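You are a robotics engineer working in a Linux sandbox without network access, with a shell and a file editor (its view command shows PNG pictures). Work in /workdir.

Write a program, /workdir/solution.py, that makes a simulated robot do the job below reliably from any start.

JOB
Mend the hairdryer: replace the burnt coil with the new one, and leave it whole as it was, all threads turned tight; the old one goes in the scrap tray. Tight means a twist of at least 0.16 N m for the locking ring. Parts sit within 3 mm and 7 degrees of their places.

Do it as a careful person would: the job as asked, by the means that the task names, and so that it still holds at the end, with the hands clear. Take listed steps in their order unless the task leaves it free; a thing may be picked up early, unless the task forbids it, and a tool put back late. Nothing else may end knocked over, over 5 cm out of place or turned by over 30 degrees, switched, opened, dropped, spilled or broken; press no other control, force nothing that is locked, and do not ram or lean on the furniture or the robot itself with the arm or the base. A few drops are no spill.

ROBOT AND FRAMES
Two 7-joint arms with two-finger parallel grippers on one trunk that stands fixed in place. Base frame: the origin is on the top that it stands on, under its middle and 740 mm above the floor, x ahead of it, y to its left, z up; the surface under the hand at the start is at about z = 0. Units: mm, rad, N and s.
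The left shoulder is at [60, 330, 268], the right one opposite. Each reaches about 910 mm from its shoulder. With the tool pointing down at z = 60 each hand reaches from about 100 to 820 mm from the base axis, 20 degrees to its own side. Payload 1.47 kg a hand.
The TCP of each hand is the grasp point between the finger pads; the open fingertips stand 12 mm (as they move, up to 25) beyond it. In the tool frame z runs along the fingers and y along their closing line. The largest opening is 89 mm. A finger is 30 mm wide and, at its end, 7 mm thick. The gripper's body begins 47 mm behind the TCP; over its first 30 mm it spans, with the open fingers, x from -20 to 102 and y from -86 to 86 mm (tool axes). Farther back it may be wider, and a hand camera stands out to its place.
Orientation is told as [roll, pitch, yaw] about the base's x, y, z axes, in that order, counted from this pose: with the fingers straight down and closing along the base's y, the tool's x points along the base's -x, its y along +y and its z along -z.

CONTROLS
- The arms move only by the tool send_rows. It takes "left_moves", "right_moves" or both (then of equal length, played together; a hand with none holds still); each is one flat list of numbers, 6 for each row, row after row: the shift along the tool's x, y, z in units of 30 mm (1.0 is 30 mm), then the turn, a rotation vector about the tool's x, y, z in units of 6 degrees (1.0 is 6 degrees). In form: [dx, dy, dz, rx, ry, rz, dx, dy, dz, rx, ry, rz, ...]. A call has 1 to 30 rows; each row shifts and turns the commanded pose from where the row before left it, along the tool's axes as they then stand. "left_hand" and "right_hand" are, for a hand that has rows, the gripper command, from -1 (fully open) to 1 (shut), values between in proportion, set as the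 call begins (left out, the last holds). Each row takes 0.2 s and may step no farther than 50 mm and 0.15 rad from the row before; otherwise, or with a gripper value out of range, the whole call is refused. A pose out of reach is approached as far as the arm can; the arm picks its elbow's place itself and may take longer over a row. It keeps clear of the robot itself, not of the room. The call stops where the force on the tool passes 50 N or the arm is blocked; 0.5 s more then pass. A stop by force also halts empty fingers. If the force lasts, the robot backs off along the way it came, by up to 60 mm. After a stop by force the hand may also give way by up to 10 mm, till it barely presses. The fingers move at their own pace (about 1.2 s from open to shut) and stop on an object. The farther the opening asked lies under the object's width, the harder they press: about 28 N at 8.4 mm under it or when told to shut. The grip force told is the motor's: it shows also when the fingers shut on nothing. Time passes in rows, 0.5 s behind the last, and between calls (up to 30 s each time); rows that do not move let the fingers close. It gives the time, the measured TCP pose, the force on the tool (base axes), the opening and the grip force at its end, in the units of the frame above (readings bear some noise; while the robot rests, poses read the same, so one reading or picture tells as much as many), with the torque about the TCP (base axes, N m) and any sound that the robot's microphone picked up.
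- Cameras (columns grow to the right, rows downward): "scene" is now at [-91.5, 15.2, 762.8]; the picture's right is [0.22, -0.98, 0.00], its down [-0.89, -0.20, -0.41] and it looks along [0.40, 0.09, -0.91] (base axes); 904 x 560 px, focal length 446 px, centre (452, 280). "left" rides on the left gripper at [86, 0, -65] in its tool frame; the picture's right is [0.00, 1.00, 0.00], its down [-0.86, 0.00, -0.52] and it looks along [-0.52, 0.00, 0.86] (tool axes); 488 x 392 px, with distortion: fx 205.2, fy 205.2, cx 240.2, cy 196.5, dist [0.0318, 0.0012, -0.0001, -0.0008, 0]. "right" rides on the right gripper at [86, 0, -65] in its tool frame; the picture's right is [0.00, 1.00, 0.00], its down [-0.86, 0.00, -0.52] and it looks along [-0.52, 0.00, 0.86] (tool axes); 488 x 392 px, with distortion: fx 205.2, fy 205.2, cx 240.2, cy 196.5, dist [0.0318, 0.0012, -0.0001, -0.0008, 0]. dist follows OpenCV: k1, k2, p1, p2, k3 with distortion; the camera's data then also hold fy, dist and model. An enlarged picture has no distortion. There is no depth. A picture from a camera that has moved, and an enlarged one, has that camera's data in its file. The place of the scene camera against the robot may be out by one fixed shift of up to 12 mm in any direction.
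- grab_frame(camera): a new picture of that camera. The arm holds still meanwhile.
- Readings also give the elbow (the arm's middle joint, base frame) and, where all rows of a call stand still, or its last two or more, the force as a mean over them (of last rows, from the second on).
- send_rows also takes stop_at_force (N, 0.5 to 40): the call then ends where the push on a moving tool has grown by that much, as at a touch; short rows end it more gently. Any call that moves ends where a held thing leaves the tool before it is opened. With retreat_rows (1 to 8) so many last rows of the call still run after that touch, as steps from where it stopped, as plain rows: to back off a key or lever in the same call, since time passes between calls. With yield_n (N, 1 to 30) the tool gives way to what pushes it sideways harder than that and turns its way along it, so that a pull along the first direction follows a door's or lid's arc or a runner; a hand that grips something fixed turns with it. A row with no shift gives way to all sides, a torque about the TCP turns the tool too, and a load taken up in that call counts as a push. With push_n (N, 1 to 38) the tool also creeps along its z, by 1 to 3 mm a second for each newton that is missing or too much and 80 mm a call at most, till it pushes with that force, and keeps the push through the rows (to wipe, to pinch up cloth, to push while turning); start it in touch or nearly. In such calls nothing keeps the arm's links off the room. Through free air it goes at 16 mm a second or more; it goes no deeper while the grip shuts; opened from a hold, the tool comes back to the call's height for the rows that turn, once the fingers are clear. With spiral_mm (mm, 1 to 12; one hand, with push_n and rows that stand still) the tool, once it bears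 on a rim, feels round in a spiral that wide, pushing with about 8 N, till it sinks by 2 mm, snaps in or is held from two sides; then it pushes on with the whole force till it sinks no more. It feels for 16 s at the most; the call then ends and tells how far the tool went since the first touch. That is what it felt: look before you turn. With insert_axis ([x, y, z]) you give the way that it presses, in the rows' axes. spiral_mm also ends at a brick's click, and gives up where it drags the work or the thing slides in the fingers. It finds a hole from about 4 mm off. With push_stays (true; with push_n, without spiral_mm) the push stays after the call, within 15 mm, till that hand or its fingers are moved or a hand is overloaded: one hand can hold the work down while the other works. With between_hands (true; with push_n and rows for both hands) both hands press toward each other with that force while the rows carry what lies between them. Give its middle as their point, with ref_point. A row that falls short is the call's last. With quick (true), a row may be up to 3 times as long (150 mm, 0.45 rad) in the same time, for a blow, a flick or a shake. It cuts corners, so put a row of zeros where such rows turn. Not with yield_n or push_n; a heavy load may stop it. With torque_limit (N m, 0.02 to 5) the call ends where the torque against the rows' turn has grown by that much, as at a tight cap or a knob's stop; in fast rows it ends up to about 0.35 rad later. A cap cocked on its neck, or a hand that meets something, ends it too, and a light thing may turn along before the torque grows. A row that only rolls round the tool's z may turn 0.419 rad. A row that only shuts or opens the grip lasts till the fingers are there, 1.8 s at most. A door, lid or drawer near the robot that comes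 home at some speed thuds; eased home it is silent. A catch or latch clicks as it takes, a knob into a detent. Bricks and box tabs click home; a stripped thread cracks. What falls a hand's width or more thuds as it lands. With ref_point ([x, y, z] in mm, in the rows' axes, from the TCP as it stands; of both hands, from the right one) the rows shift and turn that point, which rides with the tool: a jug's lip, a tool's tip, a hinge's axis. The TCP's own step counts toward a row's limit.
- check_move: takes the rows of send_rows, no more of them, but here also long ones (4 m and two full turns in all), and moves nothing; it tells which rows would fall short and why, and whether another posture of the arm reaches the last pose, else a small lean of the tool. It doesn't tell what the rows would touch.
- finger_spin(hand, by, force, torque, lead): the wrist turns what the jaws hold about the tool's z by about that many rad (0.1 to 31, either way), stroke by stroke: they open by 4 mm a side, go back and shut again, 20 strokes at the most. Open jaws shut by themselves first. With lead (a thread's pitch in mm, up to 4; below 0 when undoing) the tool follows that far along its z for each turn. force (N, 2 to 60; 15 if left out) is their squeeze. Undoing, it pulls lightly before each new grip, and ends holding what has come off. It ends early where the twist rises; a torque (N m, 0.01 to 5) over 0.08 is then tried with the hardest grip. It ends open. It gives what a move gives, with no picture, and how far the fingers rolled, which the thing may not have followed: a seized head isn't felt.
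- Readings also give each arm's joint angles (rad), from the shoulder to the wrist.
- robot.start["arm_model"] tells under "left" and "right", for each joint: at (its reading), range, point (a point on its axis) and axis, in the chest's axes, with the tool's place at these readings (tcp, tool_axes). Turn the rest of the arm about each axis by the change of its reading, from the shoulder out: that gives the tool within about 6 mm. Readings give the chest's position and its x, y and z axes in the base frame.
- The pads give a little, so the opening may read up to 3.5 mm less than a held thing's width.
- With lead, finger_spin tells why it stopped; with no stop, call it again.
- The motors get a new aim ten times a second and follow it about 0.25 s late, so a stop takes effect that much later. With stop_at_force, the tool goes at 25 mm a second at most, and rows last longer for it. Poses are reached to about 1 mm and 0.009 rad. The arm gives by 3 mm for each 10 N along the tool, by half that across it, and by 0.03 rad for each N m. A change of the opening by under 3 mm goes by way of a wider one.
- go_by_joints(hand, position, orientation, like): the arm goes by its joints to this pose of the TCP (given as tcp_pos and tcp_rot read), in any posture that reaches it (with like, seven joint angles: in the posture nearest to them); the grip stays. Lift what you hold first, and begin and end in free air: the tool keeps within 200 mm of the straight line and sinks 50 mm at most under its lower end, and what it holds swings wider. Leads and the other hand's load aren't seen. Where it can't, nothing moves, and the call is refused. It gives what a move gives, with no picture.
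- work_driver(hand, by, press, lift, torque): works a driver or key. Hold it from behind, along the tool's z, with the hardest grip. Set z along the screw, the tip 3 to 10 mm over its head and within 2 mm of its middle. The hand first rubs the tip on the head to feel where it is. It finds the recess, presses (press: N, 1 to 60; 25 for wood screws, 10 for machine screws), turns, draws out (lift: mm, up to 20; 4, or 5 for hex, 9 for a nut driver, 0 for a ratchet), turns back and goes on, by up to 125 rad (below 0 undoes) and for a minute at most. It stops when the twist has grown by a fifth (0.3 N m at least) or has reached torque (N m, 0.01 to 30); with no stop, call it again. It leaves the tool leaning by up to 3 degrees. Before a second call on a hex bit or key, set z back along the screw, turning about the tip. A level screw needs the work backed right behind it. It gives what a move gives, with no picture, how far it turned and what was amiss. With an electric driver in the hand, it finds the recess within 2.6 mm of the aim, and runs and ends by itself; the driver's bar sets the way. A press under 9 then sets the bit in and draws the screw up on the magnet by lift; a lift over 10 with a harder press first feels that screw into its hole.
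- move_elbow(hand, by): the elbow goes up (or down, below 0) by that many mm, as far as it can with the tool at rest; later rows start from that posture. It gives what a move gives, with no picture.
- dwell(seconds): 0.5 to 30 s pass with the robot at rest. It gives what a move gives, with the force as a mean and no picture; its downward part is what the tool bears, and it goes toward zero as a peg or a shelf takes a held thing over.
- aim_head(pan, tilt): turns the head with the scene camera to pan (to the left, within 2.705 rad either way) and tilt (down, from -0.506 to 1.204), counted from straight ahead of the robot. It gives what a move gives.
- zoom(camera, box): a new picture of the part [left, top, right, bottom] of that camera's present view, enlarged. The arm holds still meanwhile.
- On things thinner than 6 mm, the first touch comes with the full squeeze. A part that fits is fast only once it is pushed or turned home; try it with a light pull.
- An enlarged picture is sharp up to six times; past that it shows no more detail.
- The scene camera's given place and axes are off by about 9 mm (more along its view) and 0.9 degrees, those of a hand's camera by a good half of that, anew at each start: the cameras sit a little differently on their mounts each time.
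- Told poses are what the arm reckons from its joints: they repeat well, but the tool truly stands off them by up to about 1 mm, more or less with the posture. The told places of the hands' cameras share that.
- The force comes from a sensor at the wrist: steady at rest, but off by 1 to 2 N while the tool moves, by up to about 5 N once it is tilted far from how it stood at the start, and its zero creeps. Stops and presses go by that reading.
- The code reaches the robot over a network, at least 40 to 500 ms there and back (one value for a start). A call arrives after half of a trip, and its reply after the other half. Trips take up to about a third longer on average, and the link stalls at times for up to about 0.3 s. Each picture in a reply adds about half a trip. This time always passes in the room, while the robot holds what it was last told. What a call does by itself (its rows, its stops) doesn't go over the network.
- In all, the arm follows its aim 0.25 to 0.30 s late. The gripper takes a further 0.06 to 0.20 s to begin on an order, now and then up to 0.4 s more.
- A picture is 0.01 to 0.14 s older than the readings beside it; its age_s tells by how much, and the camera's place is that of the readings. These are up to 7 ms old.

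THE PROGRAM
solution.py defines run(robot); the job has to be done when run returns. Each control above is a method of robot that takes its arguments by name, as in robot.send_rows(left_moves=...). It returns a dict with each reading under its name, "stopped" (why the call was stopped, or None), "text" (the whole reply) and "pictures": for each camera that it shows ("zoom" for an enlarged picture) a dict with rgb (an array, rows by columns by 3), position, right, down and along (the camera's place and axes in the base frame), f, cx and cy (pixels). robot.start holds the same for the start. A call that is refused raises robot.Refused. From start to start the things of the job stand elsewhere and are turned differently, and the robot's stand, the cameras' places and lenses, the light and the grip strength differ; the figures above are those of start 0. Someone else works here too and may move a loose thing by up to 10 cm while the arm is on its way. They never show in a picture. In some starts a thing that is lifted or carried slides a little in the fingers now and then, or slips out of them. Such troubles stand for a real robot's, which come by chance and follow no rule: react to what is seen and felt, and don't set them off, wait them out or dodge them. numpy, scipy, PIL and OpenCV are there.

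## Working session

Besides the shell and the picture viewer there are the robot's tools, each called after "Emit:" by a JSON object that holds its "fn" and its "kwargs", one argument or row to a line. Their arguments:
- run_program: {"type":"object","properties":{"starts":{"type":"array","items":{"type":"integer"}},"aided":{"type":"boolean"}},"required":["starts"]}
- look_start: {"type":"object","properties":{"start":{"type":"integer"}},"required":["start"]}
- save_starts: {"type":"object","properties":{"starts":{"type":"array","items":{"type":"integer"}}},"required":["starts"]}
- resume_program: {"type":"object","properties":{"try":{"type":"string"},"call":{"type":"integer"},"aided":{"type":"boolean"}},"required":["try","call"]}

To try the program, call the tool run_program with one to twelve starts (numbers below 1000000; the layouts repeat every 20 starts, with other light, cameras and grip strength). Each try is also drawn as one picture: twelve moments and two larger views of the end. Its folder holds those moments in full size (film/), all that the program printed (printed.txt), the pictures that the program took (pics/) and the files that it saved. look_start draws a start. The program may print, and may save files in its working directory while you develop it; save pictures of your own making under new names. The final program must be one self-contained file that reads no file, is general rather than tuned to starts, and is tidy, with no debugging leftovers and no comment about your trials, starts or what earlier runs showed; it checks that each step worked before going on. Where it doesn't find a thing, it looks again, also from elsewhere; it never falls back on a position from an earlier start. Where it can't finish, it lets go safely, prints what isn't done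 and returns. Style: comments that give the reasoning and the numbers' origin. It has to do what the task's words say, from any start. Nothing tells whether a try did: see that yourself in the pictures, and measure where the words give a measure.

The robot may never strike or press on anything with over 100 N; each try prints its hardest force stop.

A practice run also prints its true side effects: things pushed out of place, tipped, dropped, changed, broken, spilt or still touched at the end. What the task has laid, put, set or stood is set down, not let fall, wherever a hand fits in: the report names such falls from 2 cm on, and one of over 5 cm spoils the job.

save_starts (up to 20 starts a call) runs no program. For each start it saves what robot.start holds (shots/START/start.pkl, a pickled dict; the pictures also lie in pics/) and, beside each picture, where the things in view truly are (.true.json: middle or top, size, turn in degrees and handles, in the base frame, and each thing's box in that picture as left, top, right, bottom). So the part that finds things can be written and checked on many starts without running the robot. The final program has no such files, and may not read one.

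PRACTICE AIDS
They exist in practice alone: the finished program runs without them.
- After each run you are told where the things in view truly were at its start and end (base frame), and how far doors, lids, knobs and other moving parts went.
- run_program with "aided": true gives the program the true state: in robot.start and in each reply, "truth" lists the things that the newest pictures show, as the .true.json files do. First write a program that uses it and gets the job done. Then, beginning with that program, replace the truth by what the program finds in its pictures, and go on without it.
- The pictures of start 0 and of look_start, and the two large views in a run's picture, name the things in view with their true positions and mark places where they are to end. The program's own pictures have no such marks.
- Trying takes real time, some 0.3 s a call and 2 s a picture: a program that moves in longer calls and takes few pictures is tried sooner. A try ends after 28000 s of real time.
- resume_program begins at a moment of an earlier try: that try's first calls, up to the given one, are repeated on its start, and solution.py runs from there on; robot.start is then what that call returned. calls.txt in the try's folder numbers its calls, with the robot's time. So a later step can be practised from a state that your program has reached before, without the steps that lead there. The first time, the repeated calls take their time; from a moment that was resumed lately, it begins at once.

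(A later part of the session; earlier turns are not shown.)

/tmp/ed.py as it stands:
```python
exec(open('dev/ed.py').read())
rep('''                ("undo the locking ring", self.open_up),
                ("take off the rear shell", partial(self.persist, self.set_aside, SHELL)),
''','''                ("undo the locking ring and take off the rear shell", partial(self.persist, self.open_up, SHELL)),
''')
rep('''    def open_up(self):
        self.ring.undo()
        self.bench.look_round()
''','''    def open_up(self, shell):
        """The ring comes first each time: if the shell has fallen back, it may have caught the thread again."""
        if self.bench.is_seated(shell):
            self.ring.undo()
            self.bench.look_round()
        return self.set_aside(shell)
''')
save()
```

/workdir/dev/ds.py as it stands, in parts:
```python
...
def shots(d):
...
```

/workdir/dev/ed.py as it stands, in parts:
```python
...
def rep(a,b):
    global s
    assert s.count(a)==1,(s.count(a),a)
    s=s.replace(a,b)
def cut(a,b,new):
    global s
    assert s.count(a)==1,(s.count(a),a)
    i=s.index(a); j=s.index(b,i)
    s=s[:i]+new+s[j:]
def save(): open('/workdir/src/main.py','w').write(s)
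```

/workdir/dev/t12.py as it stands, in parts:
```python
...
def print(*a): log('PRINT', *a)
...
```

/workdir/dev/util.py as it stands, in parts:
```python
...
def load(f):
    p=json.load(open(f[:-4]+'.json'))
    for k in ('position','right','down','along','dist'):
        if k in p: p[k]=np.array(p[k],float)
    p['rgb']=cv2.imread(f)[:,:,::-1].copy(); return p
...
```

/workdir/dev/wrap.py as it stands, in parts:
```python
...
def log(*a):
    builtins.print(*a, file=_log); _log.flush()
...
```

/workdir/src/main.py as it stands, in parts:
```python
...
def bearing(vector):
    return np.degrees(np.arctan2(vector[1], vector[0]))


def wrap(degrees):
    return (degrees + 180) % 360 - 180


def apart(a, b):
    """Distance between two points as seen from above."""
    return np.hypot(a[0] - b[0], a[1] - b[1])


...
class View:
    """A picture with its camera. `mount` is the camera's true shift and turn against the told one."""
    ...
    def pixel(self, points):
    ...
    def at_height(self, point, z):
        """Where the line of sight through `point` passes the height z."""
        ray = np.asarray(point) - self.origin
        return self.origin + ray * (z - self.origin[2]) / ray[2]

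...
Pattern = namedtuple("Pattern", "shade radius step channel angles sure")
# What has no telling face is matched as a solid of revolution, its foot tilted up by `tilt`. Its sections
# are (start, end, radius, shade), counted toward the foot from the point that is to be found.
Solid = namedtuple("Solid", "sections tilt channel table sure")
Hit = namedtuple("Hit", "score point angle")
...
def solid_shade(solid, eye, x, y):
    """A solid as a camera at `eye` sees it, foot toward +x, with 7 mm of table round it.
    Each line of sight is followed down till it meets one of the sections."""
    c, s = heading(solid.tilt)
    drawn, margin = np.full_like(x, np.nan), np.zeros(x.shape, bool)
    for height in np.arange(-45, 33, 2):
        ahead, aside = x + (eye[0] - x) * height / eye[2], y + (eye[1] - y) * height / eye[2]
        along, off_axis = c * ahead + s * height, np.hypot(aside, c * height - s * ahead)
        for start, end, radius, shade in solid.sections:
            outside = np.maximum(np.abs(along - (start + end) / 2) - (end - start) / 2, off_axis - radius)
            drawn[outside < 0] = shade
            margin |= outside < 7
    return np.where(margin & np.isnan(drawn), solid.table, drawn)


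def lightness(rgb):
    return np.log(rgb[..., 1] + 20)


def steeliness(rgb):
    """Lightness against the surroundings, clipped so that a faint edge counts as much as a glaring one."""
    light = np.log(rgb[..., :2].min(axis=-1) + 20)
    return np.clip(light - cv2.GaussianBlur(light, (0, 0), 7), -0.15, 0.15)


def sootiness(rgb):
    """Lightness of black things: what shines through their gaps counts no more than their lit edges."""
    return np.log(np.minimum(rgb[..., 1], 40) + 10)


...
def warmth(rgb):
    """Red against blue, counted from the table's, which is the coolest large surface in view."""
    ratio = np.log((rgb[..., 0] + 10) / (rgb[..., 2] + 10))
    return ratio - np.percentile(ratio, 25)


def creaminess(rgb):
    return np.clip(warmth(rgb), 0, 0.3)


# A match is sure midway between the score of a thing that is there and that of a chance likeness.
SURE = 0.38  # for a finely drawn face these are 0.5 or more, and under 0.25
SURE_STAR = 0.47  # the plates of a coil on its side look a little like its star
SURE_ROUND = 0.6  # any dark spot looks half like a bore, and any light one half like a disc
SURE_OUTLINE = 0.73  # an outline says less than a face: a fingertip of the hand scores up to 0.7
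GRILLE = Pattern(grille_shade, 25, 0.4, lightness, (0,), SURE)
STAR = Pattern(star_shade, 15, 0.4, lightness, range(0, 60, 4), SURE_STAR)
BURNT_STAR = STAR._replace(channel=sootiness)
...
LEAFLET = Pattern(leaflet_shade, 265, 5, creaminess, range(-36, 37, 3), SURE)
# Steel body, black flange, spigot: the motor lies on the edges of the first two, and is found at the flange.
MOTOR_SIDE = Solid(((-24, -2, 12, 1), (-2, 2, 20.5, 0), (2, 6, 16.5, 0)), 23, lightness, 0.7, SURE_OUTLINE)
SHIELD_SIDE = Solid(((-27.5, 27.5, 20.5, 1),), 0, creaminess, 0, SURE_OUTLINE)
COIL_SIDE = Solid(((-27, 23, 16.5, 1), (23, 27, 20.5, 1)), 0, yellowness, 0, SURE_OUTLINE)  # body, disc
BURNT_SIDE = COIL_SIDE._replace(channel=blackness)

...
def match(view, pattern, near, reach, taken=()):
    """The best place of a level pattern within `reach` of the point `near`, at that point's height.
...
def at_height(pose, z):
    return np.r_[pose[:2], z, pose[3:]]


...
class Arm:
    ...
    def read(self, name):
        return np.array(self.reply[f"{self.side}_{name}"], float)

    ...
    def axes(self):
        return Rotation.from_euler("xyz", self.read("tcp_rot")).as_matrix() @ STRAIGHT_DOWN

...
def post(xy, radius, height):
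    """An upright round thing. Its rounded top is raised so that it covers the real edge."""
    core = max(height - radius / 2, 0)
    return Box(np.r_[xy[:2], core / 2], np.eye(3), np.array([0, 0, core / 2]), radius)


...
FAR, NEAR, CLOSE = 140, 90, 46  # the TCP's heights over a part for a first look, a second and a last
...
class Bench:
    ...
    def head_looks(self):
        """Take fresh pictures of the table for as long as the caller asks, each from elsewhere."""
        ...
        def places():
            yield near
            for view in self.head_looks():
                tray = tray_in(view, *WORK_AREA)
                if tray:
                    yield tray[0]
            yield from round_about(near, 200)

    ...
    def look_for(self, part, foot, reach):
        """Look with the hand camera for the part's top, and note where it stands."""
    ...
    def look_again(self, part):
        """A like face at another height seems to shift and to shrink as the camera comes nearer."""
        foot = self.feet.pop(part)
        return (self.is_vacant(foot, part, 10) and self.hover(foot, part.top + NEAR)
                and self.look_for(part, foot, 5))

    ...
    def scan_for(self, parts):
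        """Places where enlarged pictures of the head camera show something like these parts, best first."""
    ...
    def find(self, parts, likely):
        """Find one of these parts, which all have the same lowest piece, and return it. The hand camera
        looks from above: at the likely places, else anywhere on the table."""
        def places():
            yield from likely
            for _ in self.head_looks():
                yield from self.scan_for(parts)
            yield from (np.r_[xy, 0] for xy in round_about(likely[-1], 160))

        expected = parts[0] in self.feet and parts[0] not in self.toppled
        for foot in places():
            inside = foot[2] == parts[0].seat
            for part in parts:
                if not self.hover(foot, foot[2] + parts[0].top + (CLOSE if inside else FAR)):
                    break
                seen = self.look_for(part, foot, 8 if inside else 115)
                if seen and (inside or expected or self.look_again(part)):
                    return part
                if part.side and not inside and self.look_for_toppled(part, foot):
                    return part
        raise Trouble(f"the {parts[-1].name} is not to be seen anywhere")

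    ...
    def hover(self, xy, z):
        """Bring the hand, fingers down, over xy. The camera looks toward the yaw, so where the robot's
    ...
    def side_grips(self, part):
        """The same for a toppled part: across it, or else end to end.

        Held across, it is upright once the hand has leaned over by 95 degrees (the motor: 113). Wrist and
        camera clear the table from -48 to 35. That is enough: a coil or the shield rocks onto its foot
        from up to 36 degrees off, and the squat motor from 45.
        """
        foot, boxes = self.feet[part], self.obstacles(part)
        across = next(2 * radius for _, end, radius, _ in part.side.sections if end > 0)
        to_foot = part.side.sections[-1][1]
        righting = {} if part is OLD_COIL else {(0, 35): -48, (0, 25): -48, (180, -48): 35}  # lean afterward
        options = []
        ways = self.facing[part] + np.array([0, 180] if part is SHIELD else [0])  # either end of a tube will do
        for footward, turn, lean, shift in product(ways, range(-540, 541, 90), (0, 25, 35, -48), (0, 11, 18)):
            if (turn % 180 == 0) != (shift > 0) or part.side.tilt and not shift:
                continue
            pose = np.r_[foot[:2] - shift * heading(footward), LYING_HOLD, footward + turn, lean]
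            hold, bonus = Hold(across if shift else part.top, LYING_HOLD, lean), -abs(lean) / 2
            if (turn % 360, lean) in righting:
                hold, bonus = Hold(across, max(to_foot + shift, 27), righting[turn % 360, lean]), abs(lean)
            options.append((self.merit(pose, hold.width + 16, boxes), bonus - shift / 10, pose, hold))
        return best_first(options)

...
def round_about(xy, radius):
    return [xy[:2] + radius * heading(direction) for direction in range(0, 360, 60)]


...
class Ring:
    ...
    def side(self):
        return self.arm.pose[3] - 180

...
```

```bash
cd /workdir; sed -n 930,1400p src/main.py
```

```text
    return [part for part in (*GROUPS, sequence[0]) if pieces(part) == sequence[:len(pieces(part))]]


def best_first(options):
    possible = [option for option in options if option[0] is not None]
    return [option[2:] for option in sorted(possible, key=lambda option: -option[0] - option[1])]


def coil_at(view, top):
    """Both coils have the same star, but green is over blue by about 25 in clean mica and by 3 in soot."""
    rgb = view.plan(top, 15, 1)[0]
    return NEW_COIL if np.percentile(rgb[..., 1] - rgb[..., 2], 85) > 11 else OLD_COIL


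def round_about(xy, radius):
    return [xy[:2] + radius * heading(direction) for direction in range(0, 360, 60)]


def tray_in(view, near, reach):
    """The scrap tray is the one large red rectangle."""
    plan = Plan(view, np.r_[near[:2], TRAY_RIM], reach)
    for blob in plan.blobs(plan.red > 0.5, 6000, join=9):
        tray = rectangle(blob)
        if abs(tray[1] - TRAY_LENGTH) < 25 and abs(tray[2] - TRAY_WIDTH) < 25:
            return tray
    return None


def small_warm_things(view):
    """Middles of copper, gold or orange things of a coil's size that stand on bare table."""
    plan = Plan(view, WORK_AREA[0] + [0, 0, NEW_COIL.top / 2], WORK_AREA[1])
    for blob in plan.blobs(plan.warm > 0.45, 400, join=9):
        radius = np.linalg.norm(plan.points[..., :2] - blob.mean(axis=0), axis=-1)
        around = plan.warm[(radius > 40) & (radius < 55)]
        if len(blob) * plan.STEP ** 2 < 5000 and (around < 0.1).mean() > 0.3:
            yield blob.mean(axis=0)


# ---------------------------------------------------------------------------------------- the ring

class Ring:
    """Turns the locking ring stroke by stroke.

    It lies too deep under the shell's top to be gripped from above. Leaning by 52 degrees, the palm
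    just clears the shell and the camera the table, and the whole hand swings round the dryer's axis.
    """
    WIDTH, LEAN, GRIP_HEIGHT = 62, 52, 75
    THREAD, PITCH = 3 * 360, 3.0  # three turns from tight to free
    TIGHT = 0.4  # well over the 0.16 that is asked: the wrist's reading is only good to about 0.1

    def __init__(self, bench):
        self.bench, self.arm = bench, bench.arm
        self.undone = 0  # degrees from tight
        self.low = self.high = None  # the sides, seen from the axis, between which the hand swings

    @property
    def side(self):
        return self.arm.pose[3] - 180

    def pose(self, side, undone):
        rise = np.clip(undone, 0, self.THREAD) / 360 * self.PITCH * 0.9  # lags a little: never pulls
        grip = np.r_[self.bench.axis, self.GRIP_HEIGHT + rise, side + 180, self.LEAN]
        return drawn_back(grip, 9)  # the pads' middle is 9 ahead of the TCP

    def arc(self, start, end, holding=False, step=7.0):
        sides = np.linspace(start, end, max(int(np.ceil(abs(end - start) / step)), 1) + 1)[1:]
        return [self.pose(side, self.undone + holding * (side - start)) for side in sides]

    def over_dryer(self, side):
        return np.r_[self.bench.axis, SHELL.seat + SHELL.top + CLOSE, side + 180, 0]

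    def take_stance(self):
        """Choose the arc for the strokes and put the open jaws round the ring."""
        bench, arm = self.bench, self.arm
        runs = [[]]
        # Within 65 degrees of the side opposite the handle the fingers keep off handle and switch.
        for side in wrap(bench.handle + 180) + np.arange(-65, 66, 5):
            pose = self.pose(side, 0)
            if room([pose, drawn_back(pose, 60)], hand_balls(self.WIDTH + 14), bench.loose_things()) > CLEARANCE:
                runs[-1].append(side)
            else:
                runs.append([])
        sides = max(runs, key=len)
        arm.set_gap(self.WIDTH + 14)
        for high in sides[:5:-2]:
            self.low, self.high = max(sides[0], high - 90), high
            middle = (self.low + high) / 2
            grip = self.pose(middle, self.undone)
            # The elbow may settle otherwise in the real strokes, so the check goes 8 degrees farther.
            strokes = self.arc(middle, high + 8, step=15) + self.arc(high + 8, self.low, step=15)
            if arm.can_follow([drawn_back(grip, 130), grip] + strokes):
                bench.travel(self.over_dryer(middle))
                if (arm.move(drawn_back(grip, 130)) or arm.move(drawn_back(grip, 40))
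                        or arm.move(grip, step=5, stop_at_force=10)):
                    raise Trouble("something is in the way to the ring")
                return
        raise Trouble("there is no room to turn the ring")

    def swing(self, end, holding=False, step=7.0, **options):
        """Swing to that side. Where the arm's reach ends first, the arc is cut short for good."""
        start = self.side
        stop = self.arm.follow(self.arc(start, end, holding, step), loaded=holding, **options)
        self.undone += holding * (self.side - start)
        if stop != OUT_OF_REACH:
            return stop
        self.low, self.high = (self.low, self.side - 8) if end > start else (self.side + 8, self.high)
        if self.high - self.low < 20:
            raise Trouble("the arm cannot swing round the ring")
        return None

    def open_and_swing(self, side):
        if self.arm.gap_asked < self.WIDTH:
            self.arm.set_gap(self.WIDTH + 12)
        if self.swing(side):
            raise Trouble("the open hand meets something beside the ring")

    def close(self, squeeze=6):
        """6 mm under the width gives about 17 N: the fingers slip before they could harm the thread."""
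        self.arm.set_gap(self.WIDTH - squeeze)
        if abs(self.arm.gap - self.WIDTH + 1.5) > 2.5:
            raise Trouble("the jaws do not get hold of the ring")

    def leave(self):
        arm = self.arm
        self.open_and_swing((self.low + self.high) / 2)
        clear = self.over_dryer(self.side) + [0, 0, 20, 0, 0]
        if arm.move(drawn_back(arm.pose, 130), step=25) or arm.move(clear):
            raise Trouble("the hand cannot get away from the ring")

    def is_free(self):
        """Pull the gripped ring up by 3 mm. On its thread it stays and the arm gives instead."""
        arm = self.arm
        pose, height, force = arm.pose, arm.position[2], arm.read("wrist_force")[2]
        arm.move(pose + [0, 0, 3, 0, 0], loaded=True)
        if arm.position[2] - height > 1.5 and force - arm.read("wrist_force")[2] < 3.5:
            return True  # let go, it settles on the thread's start by itself
        arm.move(pose, loaded=True, stop_at_force=15)
        return False

    def turn_out(self):
        while self.undone < self.THREAD + 720:
            self.open_and_swing(self.low)
            self.close()
            stop = self.swing(self.high, holding=True)
            if stop:
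                raise Trouble(f"the ring does not turn: {stop}")
            if self.undone >= self.THREAD and self.is_free():
                self.undone = self.THREAD
                return
        raise Trouble("the ring does not come off")

    def twist(self):
        """The torque on the hand about the dryer's axis."""
        (x, y), force = (self.arm.position[:2] - self.bench.axis) / 1000, self.arm.read("wrist_force")
        return self.arm.read("ft_torque")[2] + x * force[1] - y * force[0]

    def twist_home(self):
        """Creep on by single degrees and read the twist at rest; returns it once the ring is tight.
        A stop by torque comes late and jerks the hand back, so it cannot serve as the last word."""
        self.open_and_swing((self.low + self.high) / 2 + 15)
        zero = self.twist()
        self.close(7)
        for _ in range(30):
            self.swing(self.side - 1, holding=True)
            if self.twist() - zero > self.TIGHT:
                return self.twist() - zero
        return None

    def turn_in(self):
        while self.undone > -360:
            self.open_and_swing(self.high)
            self.close()
            step = 7.0 if self.undone > self.high - self.low + 60 else 3.0  # slowly toward the end
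            twist = self.swing(self.low, True, step, torque_limit=0.3) and self.twist_home()
            if twist:
                return twist
        return None

    def undo(self):
        self.take_stance()
        self.turn_out()
        self.leave()

    def do_up(self):
        self.take_stance()
        for _ in range(2):
            twist = self.turn_in()
            if twist and self.undone < 120:  # 1 mm of travel; if it is fast any earlier, the thread has crossed
                self.leave()
                return twist
            if twist:
                self.turn_out()
        raise Trouble("the ring does not run home on its thread")


# ---------------------------------------------------------------------------------------- the job

class Job:
    def __init__(self, robot):
        self.bench = Bench(robot)
        self.arm = self.bench.arm
        self.ring = Ring(self.bench)
        self.turned = defaultdict(float)  # each part's turn against its way in the dryer
        self.old_facing = 0  # how the burnt coil's plates stood
        self.taken_yaw = None  # the hand's yaw when it took the held part

    def steps(self):
        return [("look over the bench", self.bench.survey),
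                ("undo the locking ring and take off the rear shell", partial(self.persist, self.open_up, SHELL)),
                ("take out fan, motor and heat shield", partial(self.persist, self.set_aside, STACK)),
                ("put the burnt coil in the scrap tray", partial(self.persist, self.scrap, OLD_COIL)),
                ("fit the new coil", partial(self.persist, self.fit, NEW_COIL)),
                ("put back heat shield, motor and fan", partial(self.persist, self.fit, STACK)),
                ("put on the rear shell", partial(self.persist, self.fit, SHELL)),
                ("tighten the locking ring", self.close_up)]

    def open_up(self, shell):
        """The ring comes first each time: if the shell has fallen back, it may have caught the thread again."""
        if self.bench.is_seated(shell):
            self.ring.undo()
            self.bench.look_round()
        return self.set_aside(shell)

    def close_up(self):
        bench = self.bench
        bench.look_round()
        twist = self.ring.do_up()
        if not (bench.look_for(SHELL, bench.feet[SHELL], 20) and bench.is_seated(SHELL)):
            raise Trouble("the rear shell does not sit right under the ring")
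        print(f"The locking ring took a twist of {twist:.2f} N m.")
        bench.travel(LOOKOUT)

    def persist(self, work, whole):
        """Work on, each time from where things were last seen, till nothing is left to do."""
        for _ in range(16):
            try:
                if work(whole):
                    return
            except Mishap as mishap:
                print(f"Once more: {mishap}.")
                self.recover(whole)
        raise Trouble(f"the {whole.name} cannot be brought to its place")

    def set_aside(self, whole):
        bench = self.bench
        for part in reversed(bench.parts_of(whole)):
            if bench.in_dryer(part):
                self.carry(bench.find([part], [bench.feet[part]]), bench.free_spots(part))
                return False
        return True

    def fit(self, whole):
        bench = self.bench
        base = bench.axis
        for part in bench.parts_of(whole):
            if not bench.is_seated(part):
                self.carry(bench.find([part], [bench.feet[part]]), [np.r_[base, part.seat]])
                return False
            base = bench.feet[part][:2]  # each has some play, and the next has to meet it where it is
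        return True

    def scrap(self, coil):
        """The tray may be moved at any time, so only a fresh look at both counts as success."""
        bench = self.bench
        bench.find_tray(bench.tray[0])
        bench.find([coil], [bench.feet[coil]])
        if bench.in_tray(bench.feet[coil]):
            return True
        self.carry(coil, bench.tray_spots())
        return False

    def carry(self, part, places):
        """Take the part from where it was just seen to one of the places, and see that it stands there.
        A slanting grip only serves to get it into the open, where it can be taken from above."""
        bench = self.bench
        upright = part not in bench.toppled
        self.take(part, *(self.line_up(part) if upright else self.line_up_toppled(part)))
        direct = bench.hold.lean == 0 and (upright or part is OLD_COIL)
        foot = self.put(places if direct else bench.free_spots(part))
        if direct and upright and not bench.look_for(part, foot, 20):
            raise Mishap(f"the {part.name} does not stand as it was put")

    def line_up(self, part):
        """Bring the open hand before the part and look once more; returns the pose and hold to take it."""
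        bench, foot = self.bench, self.bench.feet[part]
        self.arm.set_gap(part.width + 24)
        grip = bench.approach(bench.grips(part, foot, [Hold(part.width, part.hold, lean) for lean in LEANS]),
                              lambda pose: drawn_back(pose, part.top - part.hold + CLOSE))
        if grip is None:
            raise Trouble(f"the {part.name} is out of reach")
        if not bench.look_for(part, foot, 20):
            raise Mishap(f"the {part.name} is no longer where it was")
        return np.r_[bench.feet[part][:2], grip[0][2:]], grip[1]

    def line_up_toppled(self, part):
        grip = self.bench.approach(self.bench.side_grips(part), lambda pose: drawn_back(pose, 70))
        if grip is None:
            raise Trouble(f"the {part.name} lies where the hand cannot take it")
        self.arm.set_gap(grip[1].width + 16)
        return grip

    def take(self, part, grip, hold):
        bench, arm = self.bench, self.arm
        opening, before = arm.gap_asked, drawn_back(grip, np.linalg.norm(arm.pose[:3] - grip[:3]) - 8)
        blocked = arm.move(before) or arm.move(grip, step=5, stop_at_force=5)
        if not blocked:
            arm.set_gap(hold.width - 11)  # the full squeeze
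        if blocked or abs(arm.gap - hold.width) > 2.5:
            arm.set_gap(opening)
            arm.move(before, step=15)
            bench.failed_grips.append(grip)
            raise Mishap(f"the jaws did not get hold of the {part.name}")
        inside = bench.in_dryer(part)
        if part is OLD_COIL and inside:
            self.old_facing = bench.facing[part]
        if part is NEW_COIL:
            self.turned[part] = bench.facing[part] - self.old_facing
        bench.held, bench.hold, self.taken_yaw = part, hold, grip[3]
        clear = at_height(grip, inside * bench.dryer_height() + part.depth)
        if grip[4] and not arm.can_follow(straight(grip, clear, 5)):
            clear = before  # close to the robot's body, only the way that the hand came is open
        stop = arm.move(clear, step=5, stop_at_force=12)
        bench.check_hold()
        if stop:
            self.lower_and_open()
            raise Mishap(f"the {part.name} caught on its way up")

    def put(self, places):
        """Set the held part down at the first of these places that can be reached; returns that place."""
        bench, arm = self.bench, self.arm
        part, hold = bench.held, bench.hold
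        for foot in places:
            inside = foot[2] == part.seat
            over = (bench.dryer_height() if inside else foot[2]) + part.depth + 3
            best_yaw = self.taken_yaw - inside * self.turned[part]  # as it was, and no needless turning
            if part is not OLD_COIL and hold.height == LYING_HOLD:  # foot to the shoulder: easiest to stand up
                best_yaw = self.taken_yaw - bench.facing[part] + bearing(SHOULDER - foot[:2])
            grip = bench.approach(bench.grips(part, foot, [hold], best_yaw), partial(at_height, z=over))
            if grip is not None:
                break
        else:
            raise Trouble(f"there is no place in reach for the {part.name}")
        pose = grip[0]
        if not self.lower(part, pose, inside):
            if not inside:
                bench.bystanders.append(post(foot, 25, 60))
            self.put(bench.free_spots(part))
            raise Mishap(f"the {part.name} met something on its way down")
        if part in (STACK, FANLESS) and not self.has_shield(foot):
            raise Mishap("the heat shield has slid out from under the motor")
        arm.set_gap(hold.width + 24)
        bench.held, bench.feet[part] = None, foot
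        self.turned[part] += pose[3] - self.taken_yaw
        arm.move(np.r_[foot[:2], foot[2] + part.top + CLOSE, pose[3], 0], step=15)
        return foot

    def lower(self, part, pose, inside):
        """Go down till the part bears on something; returns whether that is where it should."""
        arm = self.arm
        for feels_left in range(3 * inside, -1, -1):
            arm.move(at_height(arm.pose, pose[2] - 4), step=3, stop_at_force=4)
            self.bench.check_hold()
            # It may have slid in the fingers. On the table, whatever could be in the way is 30 high or more.
            if arm.position[2] < pose[2] + (part.snag if inside else max(part.snag, 26)):
                return True
            if feels_left:
                arm.feel_for_hole(6, 4)
        return False

    def has_shield(self, foot):
        """The shield stops the hand over the table, and in the dryer it hides the coil's copper."""
        if foot[2] != STACK.seat:
            return self.arm.position[2] > foot[2] + STACK.hold - 2.5
        side = np.r_[foot[:2] - STACK.radius * heading(self.arm.pose[3]), RIM + 14]  # toward the camera
        return np.percentile(redness(self.bench.picture("left").plan(side, 4, 0.5)[0]), 75) < 0.2

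    def lower_and_open(self):
        """Set down what the jaws hold on whatever is under it, and draw the hand off."""
        arm = self.arm
        arm.move(at_height(arm.pose, 25), step=3, stop_at_force=4)  # there the fingertips reach the table
        arm.set_gap(min(arm.gap + 24, FULL_GAP))
        self.bench.held = None
        arm.move(drawn_back(arm.pose, 70), step=15)

    def recover(self, whole):
        """After a mishap, find every piece again and empty the hand."""
        bench, arm = self.bench, self.arm
        likely = [np.r_[arm.pose[:2], 0]]
        likely += [foot for foot in map(bench.feet.pop, bench.parts_of(whole)) if foot[2] <= TRAY_FLOOR]
        seat = [np.r_[bench.axis, whole.seat]]
        caught = self.caught()
        missing = tuple(piece for piece in pieces(whole) if piece not in pieces(caught))
        try:
            while missing:
                part = bench.find(starting(missing), seat + likely)
                missing, seat = missing[len(pieces(part)):], []
        finally:
            if caught:
                any(bench.hover(spot, caught.top + NEAR) for spot in bench.free_spots(caught))
                bench.feet[caught] = np.r_[arm.pose[:2], 0]
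                self.lower_and_open()
        for part in {STACK, FANLESS} & set(bench.parts_of(whole)):
            self.square_up(part)

    def caught(self):
        """The upper piece of the stack that has stayed in the jaws, if any. All else is let down."""
        bench, arm = self.bench, self.arm
        part, bench.held = bench.held, None
        if part and arm.gap > arm.gap_asked + 3:
            if part in GROUPS:
                only_fan = FAN in pieces(part) and arm.gap < FAN.width + 1
                return FAN if only_fan else starting(pieces(part)[1:])[0]
            self.lower_and_open()
        return None

    def square_up(self, part):
        """After a fall the motor may sit cocked in the shield's mouth. With the palm on its shaft, closing
        the jaws from one side after another works it home; the palm then sinks 3 mm lower."""
        bench, arm = self.bench, self.arm
        foot = np.r_[bench.axis, part.seat] if bench.in_dryer(part) else bench.feet[part]
        for twist in (135, 225, 165, 255, 105, 195) * 2:
            arm.set_gap(part.width + 24)
            grips = bench.grips(part, foot, [Hold(part.width, PALM_ON_STACK, 0)],
                                bearing(foot[:2] - SHOULDER) + twist)
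            grip = bench.approach(grips, partial(at_height, z=foot[2] + part.top + CLOSE))
            if grip is None:
                return
            arm.move(drawn_back(grip[0], -4), step=3, stop_at_force=5)
            if not 1.5 < arm.position[2] - grip[0][2] < 12:
                return
            arm.set_gap(part.width - 8)
        arm.set_gap(part.width + 24)

    def let_go(self):
        """Leave nothing in the hand and the hand clear, however far the job has come."""
        bench, arm = self.bench, self.arm
        if bench.held:
            try:
                self.put(bench.free_spots(bench.held))
            except Trouble:
                if bench.held:
                    self.lower_and_open()
        arm.set_gap(min(arm.gap + 14, FULL_GAP))
        if arm.pose[2] < 200:
            arm.move(drawn_back(arm.pose, 130), step=10, stop_at_force=15)


def run(robot):
    job = Job(robot)
    steps = job.steps()
    try:
        while steps:
            steps[0][1]()
            steps.pop(0)
        print("The hairdryer is mended, and the burnt coil is in the scrap tray.")
    except (Trouble, robot.Refused) as trouble:
        print(f"Stopped: {trouble}.")
        print("Not done: " + "; ".join(name for name, _ in steps) + ".")
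        try:
            job.let_go()
        except (Trouble, robot.Refused) as further:
            print(f"The hand could not be drawn clear: {further}.")
```

```bash
cd /workdir; cat dev/ed.py; echo ------; cat dev/e7.py; echo ------; cat dev/e8.py; echo -----; cat dev/t8.py; echo -----; cat dev/t12.py; echo -----; cat dev/t1.py; echo ----; cat dev/t11.py; echo ----; cat dev/wrap.py; cat dev/build.sh
```

```text
s=open('/workdir/src/main.py').read()
def rep(a,b):
    global s
    assert s.count(a)==1,(s.count(a),a)
    s=s.replace(a,b)
def cut(a,b,new):
    global s
    assert s.count(a)==1,(s.count(a),a)
    i=s.index(a); j=s.index(b,i)
    s=s[:i]+new+s[j:]
def save(): open('/workdir/src/main.py','w').write(s)
------
exec(open('dev/ds.py').read()); exec(open('src/main.py').read())
import sys
data=[]
for d in ('046_start2','046_start3','046_start12','044_start64'):
    L=[]
    for s in shots(d):
        T=s['truth']
        if s['f'] and 'fan motor' in T and T['fan motor'][2]>30 and ('toppled/zoom' in s['ctx'] or 'scan' in s['ctx']):
            v=View(load(s['f']),np.zeros(6)); c=T['fan motor'][0]; uv=v.pixel(c)
            if (uv>50).all() and (uv<v.size-50).all(): L.append((d[-2:],s['n'],s['cam'],v,c,T))
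    data+=L[::max(len(L)//9,1)]
def boxes(T):
    return [post(T[k][0],30,T[k][0][2]*2) for k in T if k in('rear shell','heat shield','burnt coil','fan wheel','coil')]
def mix(k):
    def f(rgb):
        l=lightness(rgb); return np.maximum(np.clip(warmth(rgb),0,0.2)/0.2, np.clip((np.median(l)-l-0.15)*k,0,1))*0.3
    return f
def cr(c): return lambda rgb: np.clip(warmth(rgb),0.03,c)*0.3/c
S=((-40,-24,2,1),(-24,-2,12,1),(-2,2,20.5,1),(2,6,16.5,1))
V={'old':MOTOR_SIDE,'cream':Solid(S,23,creaminess,0,.7),'c15':Solid(S,23,cr(.15),0,.7),'c15ns':Solid(S[1:],23,cr(.15),0,.7)}
for k in sys.argv[1:]:
    out=[]
    for d,n,cam,v,c,T in data:
        P=np.r_[c[:2],19.5]
        h=match(v,V[k],P,25); g=match(v,V[k],v.at_height(v.origin+v.axes@np.r_[(v.size/2-v.centre)/v.focal,1],19.5),110,boxes(T)+[post(c,45,40)])
        out.append(f"{d}{cam[0]}{n}:{h.score:.2f}/{g.score:.2f} d{apart(h.point,c):.0f} a{wrap(h.angle-bearing(h.point-c)):.0f}")
    print(k,' | '.join(out))
------
exec(open('dev/ds.py').read()); exec(open('src/main.py').read())
import sys
pos={'in':[], 'out':[], 'scene':[]};neg=[]; negin=[]
for d in ('040_start9','040_start7','037_start8','046_start9','046_start7','046_start15','046_start12','046_start3','044_start64'):
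    for s in shots(d):
        T=s['truth']
        if not s['f'] or 'fan motor' not in T or T['fan motor'][2]>3: continue
        c=T['fan motor'][0]
        if 'fan wheel' not in T or np.linalg.norm(T['fan wheel'][0]-c)<125: continue
        v=View(load(s['f']),np.zeros(6)); P=c+[0,0,7.]; uv=v.pixel(P)
        if (uv<60).any() or (uv>v.size-60).any(): continue
        pos['scene' if s['cam']=='scene' else 'in' if c[2]>120 and v.origin[2]<260 else 'out'].append((v,P))
for d in ('040_start3','040_start8','039_start64','046_start2'):
    for s in shots(d)[14::4]:
        if not s['f'] or s['cam']!='left' or 'fan motor' not in s['truth'] or s['truth']['fan motor'][2]<30: continue
        v=View(load(s['f']),np.zeros(6))
        for z in (81,30):
            if v.origin[2]<z+150: continue
            neg.append((v,v.at_height(v.origin+v.axes@np.r_[(v.size/2-v.centre)/v.focal,1],z)))
print({k:len(x) for k,x in pos.items()},len(neg))
def ch(k,c):
    def f(rgb):
        a=np.log(rgb[...,:2].min(-1)+20); l=a+k*(a-np.log(rgb[...,2]+20)); return np.clip(l-cv2.GaussianBlur(l,(0,0),7),-c,c)
    return f
for k,c in eval(sys.argv[1]):
    p=DISC._replace(channel=ch(k,c))
    print(k,c,*[f"{n} {np.percentile([match(v,p,P,15).score for v,P in x],[0,10,50])}" for n,x in pos.items()],'neg',np.percentile([match(v,p,P,90).score for v,P in neg],[50,90,100]))
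-----


# ---- test: let the carried stack fall on purpose somewhere on its way, and see the program recover
class Dropper:
    """Opens the jaws for a moment once the held part has gone a given distance."""
    def __init__(s, r):
        s._r = r; s.start = r.start; s.Refused = r.Refused; s.job = None; s.left = None; s.wide = 3; s.lifted = False
    def __getattr__(s, name): return getattr(s._r, name)
    def send_rows(s, **kw):
        if s.left is not None and s.job.bench.held and 'left_hand' not in kw and 'push_n' not in kw:
            m = kw['left_moves']; pos, axes = s.job.arm.aim
            for k in range(0, len(m), 6):
                pos = pos + axes @ m[k:k + 3] * 30; axes = axes @ rotation(np.radians(np.array(m[k + 3:k + 6]) * 6))
                s.left -= np.linalg.norm(m[k:k + 3]) * 30
                if s.left < 0:
                    s.left = None
                    r = s._r.send_rows(**{**kw, 'left_moves': m[:k + 6]})
                    if r['stopped']: return r
                    arm = s.job.arm
                    log('TEST drop', s.job.bench.held.name, 'at', pos.round(), 'wide', s.wide)
                    s._r.send_rows(left_moves=[0.] * 6, left_hand=1 - 2 * (arm.gap + s.wide) / 89)
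                    r = s._r.send_rows(left_moves=[0.] * 6, left_hand=1 - 2 * arm.gap_asked / 89)
                    log('TEST   gap', r['left_finger_gap'])
                    return s._r.send_rows(**{**kw, 'left_moves': m[k + 6:]}) if m[k + 6:] else r
        return s._r.send_rows(**kw)
def _state(robot, names=('heat shield', 'fan motor', 'fan wheel')):
    T = {t['name']: t for c in ('scene', 'left') for t in robot._r._r.grab_frame(camera=c).get('truth', [])}
    return ' '.join(f"{k[-6:]}{[round(v) for v in T[k]['centre']]}t{T[k]['tilt']}" for k in names if k in T)
def _test(robot):
    job = robot.job = Job(robot); bench, arm = job.bench, job.arm
    for name, step in job.steps()[:6]: step()
    rng = np.random.default_rng(int(robot.start['pictures']['scene']['rgb'].sum()) % 9973)
    recover = job.recover
    def told(whole):
        log('TEST   fell', _state(robot)); recover(whole)
        log('TEST   found', [(p.name, bench.feet[p].round().tolist(), p in bench.toppled) for p in bench.parts_of(whole)], _state(robot))
    job.recover = told
    for k in range(ROUNDS):
        work = job.fit if k % 2 == 0 else job.set_aside
        if work == job.set_aside:
            for p in bench.parts_of(STACK): del bench.feet[p]
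            bench.feet[STACK] = np.r_[bench.axis, 49]
        whole = STACK in bench.feet
        robot.left = rng.uniform(15, 330) if whole else None; robot.wide = rng.choice(WIDE)
        log('TEST', k, work.__name__, robot.left)
        t = arm.reply['clock']
        try: job.persist(work, STACK)
        finally: log('TEST   ->', round(arm.reply['clock'] - t), 's', _state(robot))
ROUNDS, WIDE = 5, [3]
def run(robot):
    try: _test(Dropper(Spy(robot)))
    except Exception:
        log(traceback.format_exc()); builtins.print(traceback.format_exc()[-150:])
-----


# ---- test: fan off first, then shield and motor fall on their way
def _test(robot):
    job = robot.job = Job(robot); bench, arm = job.bench, job.arm
    for name, step in job.steps()[:2]: step()
    rng = np.random.default_rng(int(robot.start['pictures']['scene']['rgb'].sum()) % 9973 + SEED)
    recover = job.recover
    def told(whole):
        log('TEST   fell', _state(robot)); recover(whole)
        log('TEST   found', [(p.name, bench.feet[p].round().tolist(), p in bench.toppled) for p in bench.parts_of(whole)], _state(robot))
    job.recover = told
    for k in range(ROUNDS):
        for p in bench.parts_of(STACK): del bench.feet[p]
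        bench.feet[FANLESS], bench.feet[FAN] = np.r_[bench.axis, 49], np.r_[bench.axis, 130]
        job.carry(bench.find([FAN], [bench.feet[FAN]]), bench.free_spots(FAN))
        t = arm.reply['clock']
        try:
            early = rng.random() < 0.5
            robot.wide = 4
            robot.left = rng.uniform(50, 260) if early else None
            log('TEST', k, 'out', robot.left); job.persist(job.set_aside, STACK)
            robot.left = None if early else rng.uniform(25, 220)
            log('TEST', k, 'in', robot.left); job.persist(job.fit, STACK)
        finally: log('TEST   ->', round(arm.reply['clock'] - t), 's', _state(robot))
ROUNDS, SEED = 2, 0
def print(*a): log('PRINT', *a)
def run(robot):
    try: _test(Dropper(Spy(robot)))
    except Exception as e:
        log(traceback.format_exc()); log('TEST FAILED', e)
-----


# ---- test: topple the new coil on purpose, then let the program stand it up
def _test(robot):
    job = Job(robot); bench, arm = job.bench, job.arm
    bench.survey()
    rng = np.random.default_rng(int(robot.start['pictures']['scene']['rgb'].sum()) % 9973)
    for k in range(4):
        def grab(part, likely):
            if not bench.find(part, likely): return job.carry(part, False, [])
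            job.take(part, *job.line_up(part)); return True
        job.persist(NEW_COIL, grab)
        for _ in range(200):
            spot = np.r_[bench.axis + rng.uniform(90, 260) * heading(rng.uniform(0, 360)), 0]
            pose = np.r_[spot[:2], 85, bearing(spot[:2] - SHOULDER) + 180 + rng.uniform(-150, 150), -52]
            if apart(spot, SHOULDER) > 180 and bench.is_vacant(spot, NEW_COIL, 70) and bench.table.is_bare(spot, 40) and room([pose], hand_balls(57), bench.obstacles()) > 15 and bench.go(pose): break
        arm.move(at_height(pose, 50), step=3, stop_at_force=4)
        arm.set_gap(60); arm.move(np.r_[pose[:2], 120, pose[3], 0])
        log('TEST dropped at', pose.round())
        def attempt(part, likely):
            if bench.find(part, likely): return True
            log('TEST lies', bench.feet[part], bench.facing[part])
            job.carry(part, False, []); log('TEST hold', bench.hold)
        likely = job.recover(NEW_COIL); bench.feet[NEW_COIL] = likely[-1]
        job.persist(NEW_COIL, attempt)
        log('TEST stands', bench.feet[NEW_COIL])
def run(robot):
    try: _test(Spy(robot))
    except Exception:
        log(traceback.format_exc()); builtins.print(traceback.format_exc()[-300:])
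----


# ---- test: where does the shell end up when it falls on its way back?
ROUNDS = 1
def _test(robot):
    job = robot.job = Job(robot); bench, arm = job.bench, job.arm
    for name, step in job.steps()[:2]: step()
    rng = np.random.default_rng(int(robot.start['pictures']['scene']['rgb'].sum()) % 9973)
    names = ('rear shell', 'locking ring', 'heat shield', 'fan motor', 'fan wheel')
    recover = job.recover
    def told(whole):
        log('TEST   fell', _state(robot, names)); recover(whole)
        log('TEST   found', [(p.name, bench.feet[p].round().tolist(), p in bench.toppled) for p in bench.parts_of(whole)], _state(robot, names))
    job.recover = told
    if not SEARCH:
        def quick(parts, likely, find=bench.find):
            bench.head_looks = lambda: iter(()); globals()['round_about'] = lambda *a: []
            return find(parts, likely)
        bench.find = quick
    for k in range(6):
        work = job.set_aside if k % 2 == 0 else job.fit
        robot.left = rng.uniform(30, 330); robot.wide = 4
        log('TEST', k, work.__name__, robot.left)
        t = arm.reply['clock']
        try: job.persist(work, SHELL)
        finally: log('TEST   ->', round(arm.reply['clock'] - t), 's', _state(robot, names))
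SEARCH = False
----


# ---- development wrapper (not part of the final file)
import builtins, traceback, sys, time as _time
np.set_printoptions(precision=2, suppress=True, linewidth=200)
_log = open('log.txt', 'w')
def log(*a):
    builtins.print(*a, file=_log); _log.flush()
class Spy:
    def __init__(s, r):
        s._r = r; s.start = r.start; s.Refused = r.Refused; s.n = 0
    def __getattr__(s, name):
        f = getattr(s._r, name)
        def call(**kw):
            who = [fr.name for fr in traceback.extract_stack()[:-1] if fr.name not in ('call', 'follow', 'move', 'run', 'mend', '<genexpr>', 'persist', 'carry', '<module>', 'wrapped', '_run', '<lambda>', '_run_code', '_run_module_as_main', 'run_path', '_run_module_code')][-3:]
            try: r = f(**kw)
            except Exception as e:
                log('REFUSED', name, who, e); raise
            s.n += 1
            o = {k: v for k, v in kw.items() if not k.endswith('_moves')}
            if name == 'check_move':
                log(f'[{s.n}] check', '/'.join(who), r['text'][:160].replace('\n', ' | '))
            elif name in ('zoom', 'grab_frame'):
                log(f'[{s.n}] {name}', '/'.join(who), o)
                for t in r.get('truth', []) or []:
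                    if t['name'] not in ('leaflet', 'jam pot', 'scrap'): log('        truth', t['name'], t.get('centre'), t.get('size'), 'yaw', t.get('yaw'), 'tilt', t.get('tilt'), t.get('foot_top_z'))
            else:
                n = len(kw.get('left_moves', kw.get('right_moves', []))) // 6
                ex = [l for l in r['text'].split('\n') if not l.startswith(('left_', 'right_', 'clock', 'chest', 'head', 'stops so', 'left joints', 'right joints', 'stopped in'))]
                log(f"[{s.n}] {'/'.join(who)} n={n}", {k: (round(v, 2) if isinstance(v, float) else v) for k, v in o.items()} or '', f"t={r['clock']}", np.array(r['left_tcp_pos']), np.degrees(r['left_tcp_rot']).round(1), 'F', r['left_wrist_force'], 'T', r['left_ft_torque'], 'gap', r['left_finger_gap'], r['left_grasp_force'], 'STOP ' + str(r['stopped'])[:200] if r['stopped'] else '', ' | '.join(ex)[:600])
            return r
        return call
def _trace(name):
    f = globals()[name]
    def wrapped(*a, **k):
        h = f(*a, **k)
        if traceback.extract_stack()[-2].name not in ('<genexpr>',): log('      ', name, next((k for k, v in globals().items() if v is a[1]), 'other'), f'{h.score:.2f}', h.point, h.angle)
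        return h
    globals()[name] = wrapped
_trace('match'); _trace('match_by_size')
def print(*a):
    log('PRINT', *a); builtins.print(*a)
_run = run
def run(robot):
    try: _run(Spy(robot))
    except Exception:
        log(traceback.format_exc()); raise
#!/bin/bash
cd /workdir; cat src/main.py dev/wrap.py "$@" > solution.py; python3 -m py_compile solution.py
```

```bash
cd /workdir; cp src/main.py dev/main_v46.py; cat > /tmp/e.py <<'EOF'
exec(open('/workdir/dev/ed.py').read())
cut('def steeliness(rgb):', 'def sootiness', '''def steeliness(rgb):
    """Light and warm grey against the surroundings, clipped so that a faint edge counts like a glaring one."""
    grey = np.log(rgb[..., :2].min(axis=-1) + 20)
    light = grey + 1.5 * (grey - np.log(rgb[..., 2] + 20))
    return np.clip(light - cv2.GaussianBlur(light, (0, 0), 7), -0.15, 0.15)


''')
rep('''    return np.clip(warmth(rgb), 0, 0.3)

''', '''    return np.clip(warmth(rgb), 0, 0.3)


def greyness(rgb):
    """Steel and black alike, whatever the light on them: both are warmer than the bluish table."""
    return 2 * np.clip(warmth(rgb), 0.03, 0.15)

''')
cut('# Steel body, black flange, spigot:', 'SHIELD_SIDE =', '''# Shaft, body, flange, spigot: the motor lies on the edges of the middle two, and is found at the flange.
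MOTOR_SIDE = Solid(((-40, -24, 2, 1), (-24, -2, 12, 1), (-2, 2, 20.5, 1), (2, 6, 16.5, 1)), 23, greyness, 0,
                   SURE_GREY)
''')
rep('''SURE_OUTLINE = 0.73  # an outline says less than a face: a fingertip of the hand scores up to 0.7
''', '''SURE_OUTLINE = 0.73  # an outline says less than a face: a fingertip of the hand scores up to 0.7
SURE_GREY = 0.79  # and many things are grey
''')
cut('''            for _ in self.head_looks():
                yield from self.scan_for(parts)''', '''                if part.side and not inside and self.look_for_toppled''', '''            for _ in self.head_looks():
                yield from self.scan_for(parts) + likely[:1]
            yield from (np.r_[xy, 0] for xy in round_about(likely[-1], 160))

        for foot in places():
            inside = foot[2] == parts[0].seat
            for part in parts:
                if not self.hover(foot, foot[2] + parts[0].top + (CLOSE if inside else FAR)):
                    break
                due = None if part in self.toppled else self.feet.get(part)
                if self.look_for(part, foot, 8 if inside else 115):
                    if inside or due is not None and apart(due, self.feet[part]) < 12 or self.look_again(part):
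                        return part
''')
save()
EOF
python3 /tmp/e.py; grep -n "def find(" -A26 src/main.py; grep -n "\.table\b" src/main.py | head -20
```

```text
743:    def find(self, parts, likely):
744-        """Find one of these parts, which all have the same lowest piece, and return it. The hand camera
745-        looks from above: at the likely places, else anywhere on the table."""
746-        def places():
747-            yield from likely
748-            for _ in self.head_looks():
749-                yield from self.scan_for(parts) + likely[:1]
750-            yield from (np.r_[xy, 0] for xy in round_about(likely[-1], 160))
751-
752-        for foot in places():
753-            inside = foot[2] == parts[0].seat
754-            for part in parts:
755-                if not self.hover(foot, foot[2] + parts[0].top + (CLOSE if inside else FAR)):
756-                    break
757-                due = None if part in self.toppled else self.feet.get(part)
758-                if self.look_for(part, foot, 8 if inside else 115):
759-                    if inside or due is not None and apart(due, self.feet[part]) < 12 or self.look_again(part):
760-                        return part
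761-                if part.side and not inside and self.look_for_toppled(part, foot):
762-                    return part
763-        raise Trouble(f"the {parts[-1].name} is not to be seen anywhere")
764-
765-    def parts_of(self, whole):
766-        """The parts in which it now is, from the bottom up."""
767-        return sorted((part for part in self.feet if pieces(part)[0] in pieces(whole)), key=lambda p: p.seat)
768-
769-    # ------------------------------------------------------------------ getting about
152:    return np.where(margin & np.isnan(drawn), solid.table, drawn)
536:        self.head_view = self.table = None  # the head camera's latest picture, and the plan drawn from it
576:            self.table = Plan(self.head_view, *WORK_AREA)
598:        plates = self.table.blobs((self.table.warm < -0.05) & (self.table.light < -0.3), 1500, join=24)
923:                        and self.table.is_bare(spot, 40)):
```

```bash
cd /workdir; cat > /tmp/e.py <<'EOF'
exec(open('/workdir/dev/ed.py').read())
rep('''# What has no telling face is matched as a solid of revolution, its foot tilted up by `tilt`. Its sections
# are (start, end, radius, shade), counted toward the foot from the point that is to be found.
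Solid = namedtuple("Solid", "sections tilt channel table sure")''', '''# What has no telling face is matched by its outline, as a solid of revolution with its foot tilted up by
# `tilt`. Its sections are (start, end, radius), counted toward the foot from the point that is to be found.
Solid = namedtuple("Solid", "sections tilt channel sure")''')
cut('''    drawn, margin = np.full_like(x, np.nan)''', 'def lightness', '''    miss = np.full_like(x, np.inf)
    for height in np.arange(-45, 33, 2):
        ahead, aside = x + (eye[0] - x) * height / eye[2], y + (eye[1] - y) * height / eye[2]
        along, off_axis = c * ahead + s * height, np.hypot(aside, c * height - s * ahead)
        for start, end, radius in solid.sections:
            miss = np.minimum(miss, np.maximum(np.maximum(start - along, along - end), off_axis - radius))
    return np.where(miss < 7, miss < 0, np.nan)


''')
rep('''    """A solid as a camera at `eye` sees it, foot toward +x, with 7 mm of table round it.
    Each line of sight is followed down till it meets one of the sections."""''', '''    """A solid as a camera at `eye` sees it, foot toward +x, with 7 mm of table round it.
    Each line of sight is followed down to see by how much it misses the sections."""''')
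cut('MOTOR_SIDE = Solid(', 'BURNT_SIDE =', '''MOTOR_SIDE = Solid(((-40, -24, 2), (-24, -2, 12), (-2, 2, 20.5), (2, 6, 16.5)), 23, greyness, SURE_GREY)
SHIELD_SIDE = Solid(((-27.5, 27.5, 20.5),), 0, creaminess, SURE_OUTLINE)
COIL_SIDE = Solid(((-27, 23, 16.5), (23, 27, 20.5)), 0, yellowness, SURE_OUTLINE)  # body, disc
''')
rep("for _, end, radius, _ in part.side.sections", "for _, end, radius in part.side.sections")
save()
EOF
python3 /tmp/e.py; sed -n 138,152p src/main.py; cat > dev/e9.py <<'EOF'
exec(open('dev/ds.py').read()); exec(open('src/main.py').read())
data=[]
for d in ('046_start2','046_start3','046_start12','044_start64'):
    L=[]
    for s in shots(d):
        T=s['truth']
        if s['f'] and 'fan motor' in T and T['fan motor'][2]>30 and ('toppled/zoom' in s['ctx'] or 'scan' in s['ctx']):
            v=View(load(s['f']),np.zeros(6)); c=T['fan motor'][0]; uv=v.pixel(c)
            if (uv>50).all() and (uv<v.size-50).all(): L.append((d[-2:],s['n'],s['cam'],v,c,T))
    data+=L[::max(len(L)//9,1)]
def boxes(T):
    return [post(T[k][0],30,T[k][0][2]*2) for k in T if k in('rear shell','heat shield','burnt coil','fan wheel','coil')]
out=[]
for d,n,cam,v,c,T in data:
    P=np.r_[c[:2],19.5]
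    h=match(v,MOTOR_SIDE,P,25); g=match(v,MOTOR_SIDE,v.at_height(v.origin+v.axes@np.r_[(v.size/2-v.centre)/v.focal,1],19.5),110,boxes(T)+[post(c,45,40)])
    out.append(f"{d}{cam[0]}{n}:{h.score:.2f}/{g.score:.2f} d{apart(h.point,c):.0f} a{wrap(h.angle-bearing(h.point-c)):.0f}")
print(' | '.join(out))
EOF
time python3 dev/e9.py; bash dev/build.sh dev/t8.py dev/t12.py
```

```text
def solid_shade(solid, eye, x, y):
    """A solid as a camera at `eye` sees it, foot toward +x, with 7 mm of table round it.
    Each line of sight is followed down to see by how much it misses the sections."""
    c, s = heading(solid.tilt)
    miss = np.full_like(x, np.inf)
    for height in np.arange(-45, 33, 2):
        ahead, aside = x + (eye[0] - x) * height / eye[2], y + (eye[1] - y) * height / eye[2]
        along, off_axis = c * ahead + s * height, np.hypot(aside, c * height - s * ahead)
        for start, end, radius in solid.sections:
            miss = np.minimum(miss, np.maximum(np.maximum(start - along, along - end), off_axis - radius))
    return np.where(miss < 7, miss < 0, np.nan)


t2l202:0.90/0.40 d10 a15 | t2s227:0.92/0.48 d15 a-31 | t2l263:0.89/0.51 d9 a6 | t2l311:0.90/0.39 d11 a14 | t2s365:0.92/0.57 d15 a-31 | t2s402:0.93/0.46 d12 a6 | t2l423:0.92/0.48 d18 a-22 | t2s449:0.92/0.46 d26 a-49 | t2l479:0.90/0.48 d18 a-21 | t2l497:0.89/0.52 d10 a7 | t3l184:0.86/0.58 d16 a-6 | t3l205:0.86/0.45 d16 a-6 | t3l297:0.84/0.21 d15 a-8 | t3l425:0.86/0.14 d19 a-5 | t3l447:0.74/0.46 d12 a105 | t3l528:0.88/0.40 d17 a-1 | t3l556:0.85/0.46 d15 a5 | t3l587:0.79/0.76 d16 a12 | t3l672:0.84/0.22 d14 a-1 | t3l724:0.84/0.77 d13 a7 | 12l217:0.92/0.58 d22 a6 | 12l240:0.91/0.68 d22 a7 | 12s263:0.89/0.75 d3 a-22 | 12l286:0.88/0.77 d22 a8 | 12s410:0.89/0.75 d3 a-22 | 12l438:0.89/0.77 d22 a9 | 12s465:0.88/0.76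 d5 a44 | 12s516:0.88/0.75 d7 a-47 | 12l544:0.89/0.76 d21 a8 | 64l17:0.84/0.66 d23 a12 | 64l21:0.84/0.39 d22 a8 | 64l25:0.84/0.38 d22 a8 | 64l32:0.84/0.60 d23 a13 | 64l36:0.86/0.62 d23 a17 | 64l40:0.86/0.62 d23 a17 | 64l50:0.84/0.49 d23 a8 | 64l92:0.86/0.62 d23 a17 | 64l111:0.90/0.57 d19 a26 | 64l115:0.87/0.41 d23 a14
real	0m56.705s
user	0m56.445s
sys	0m0.258s
```

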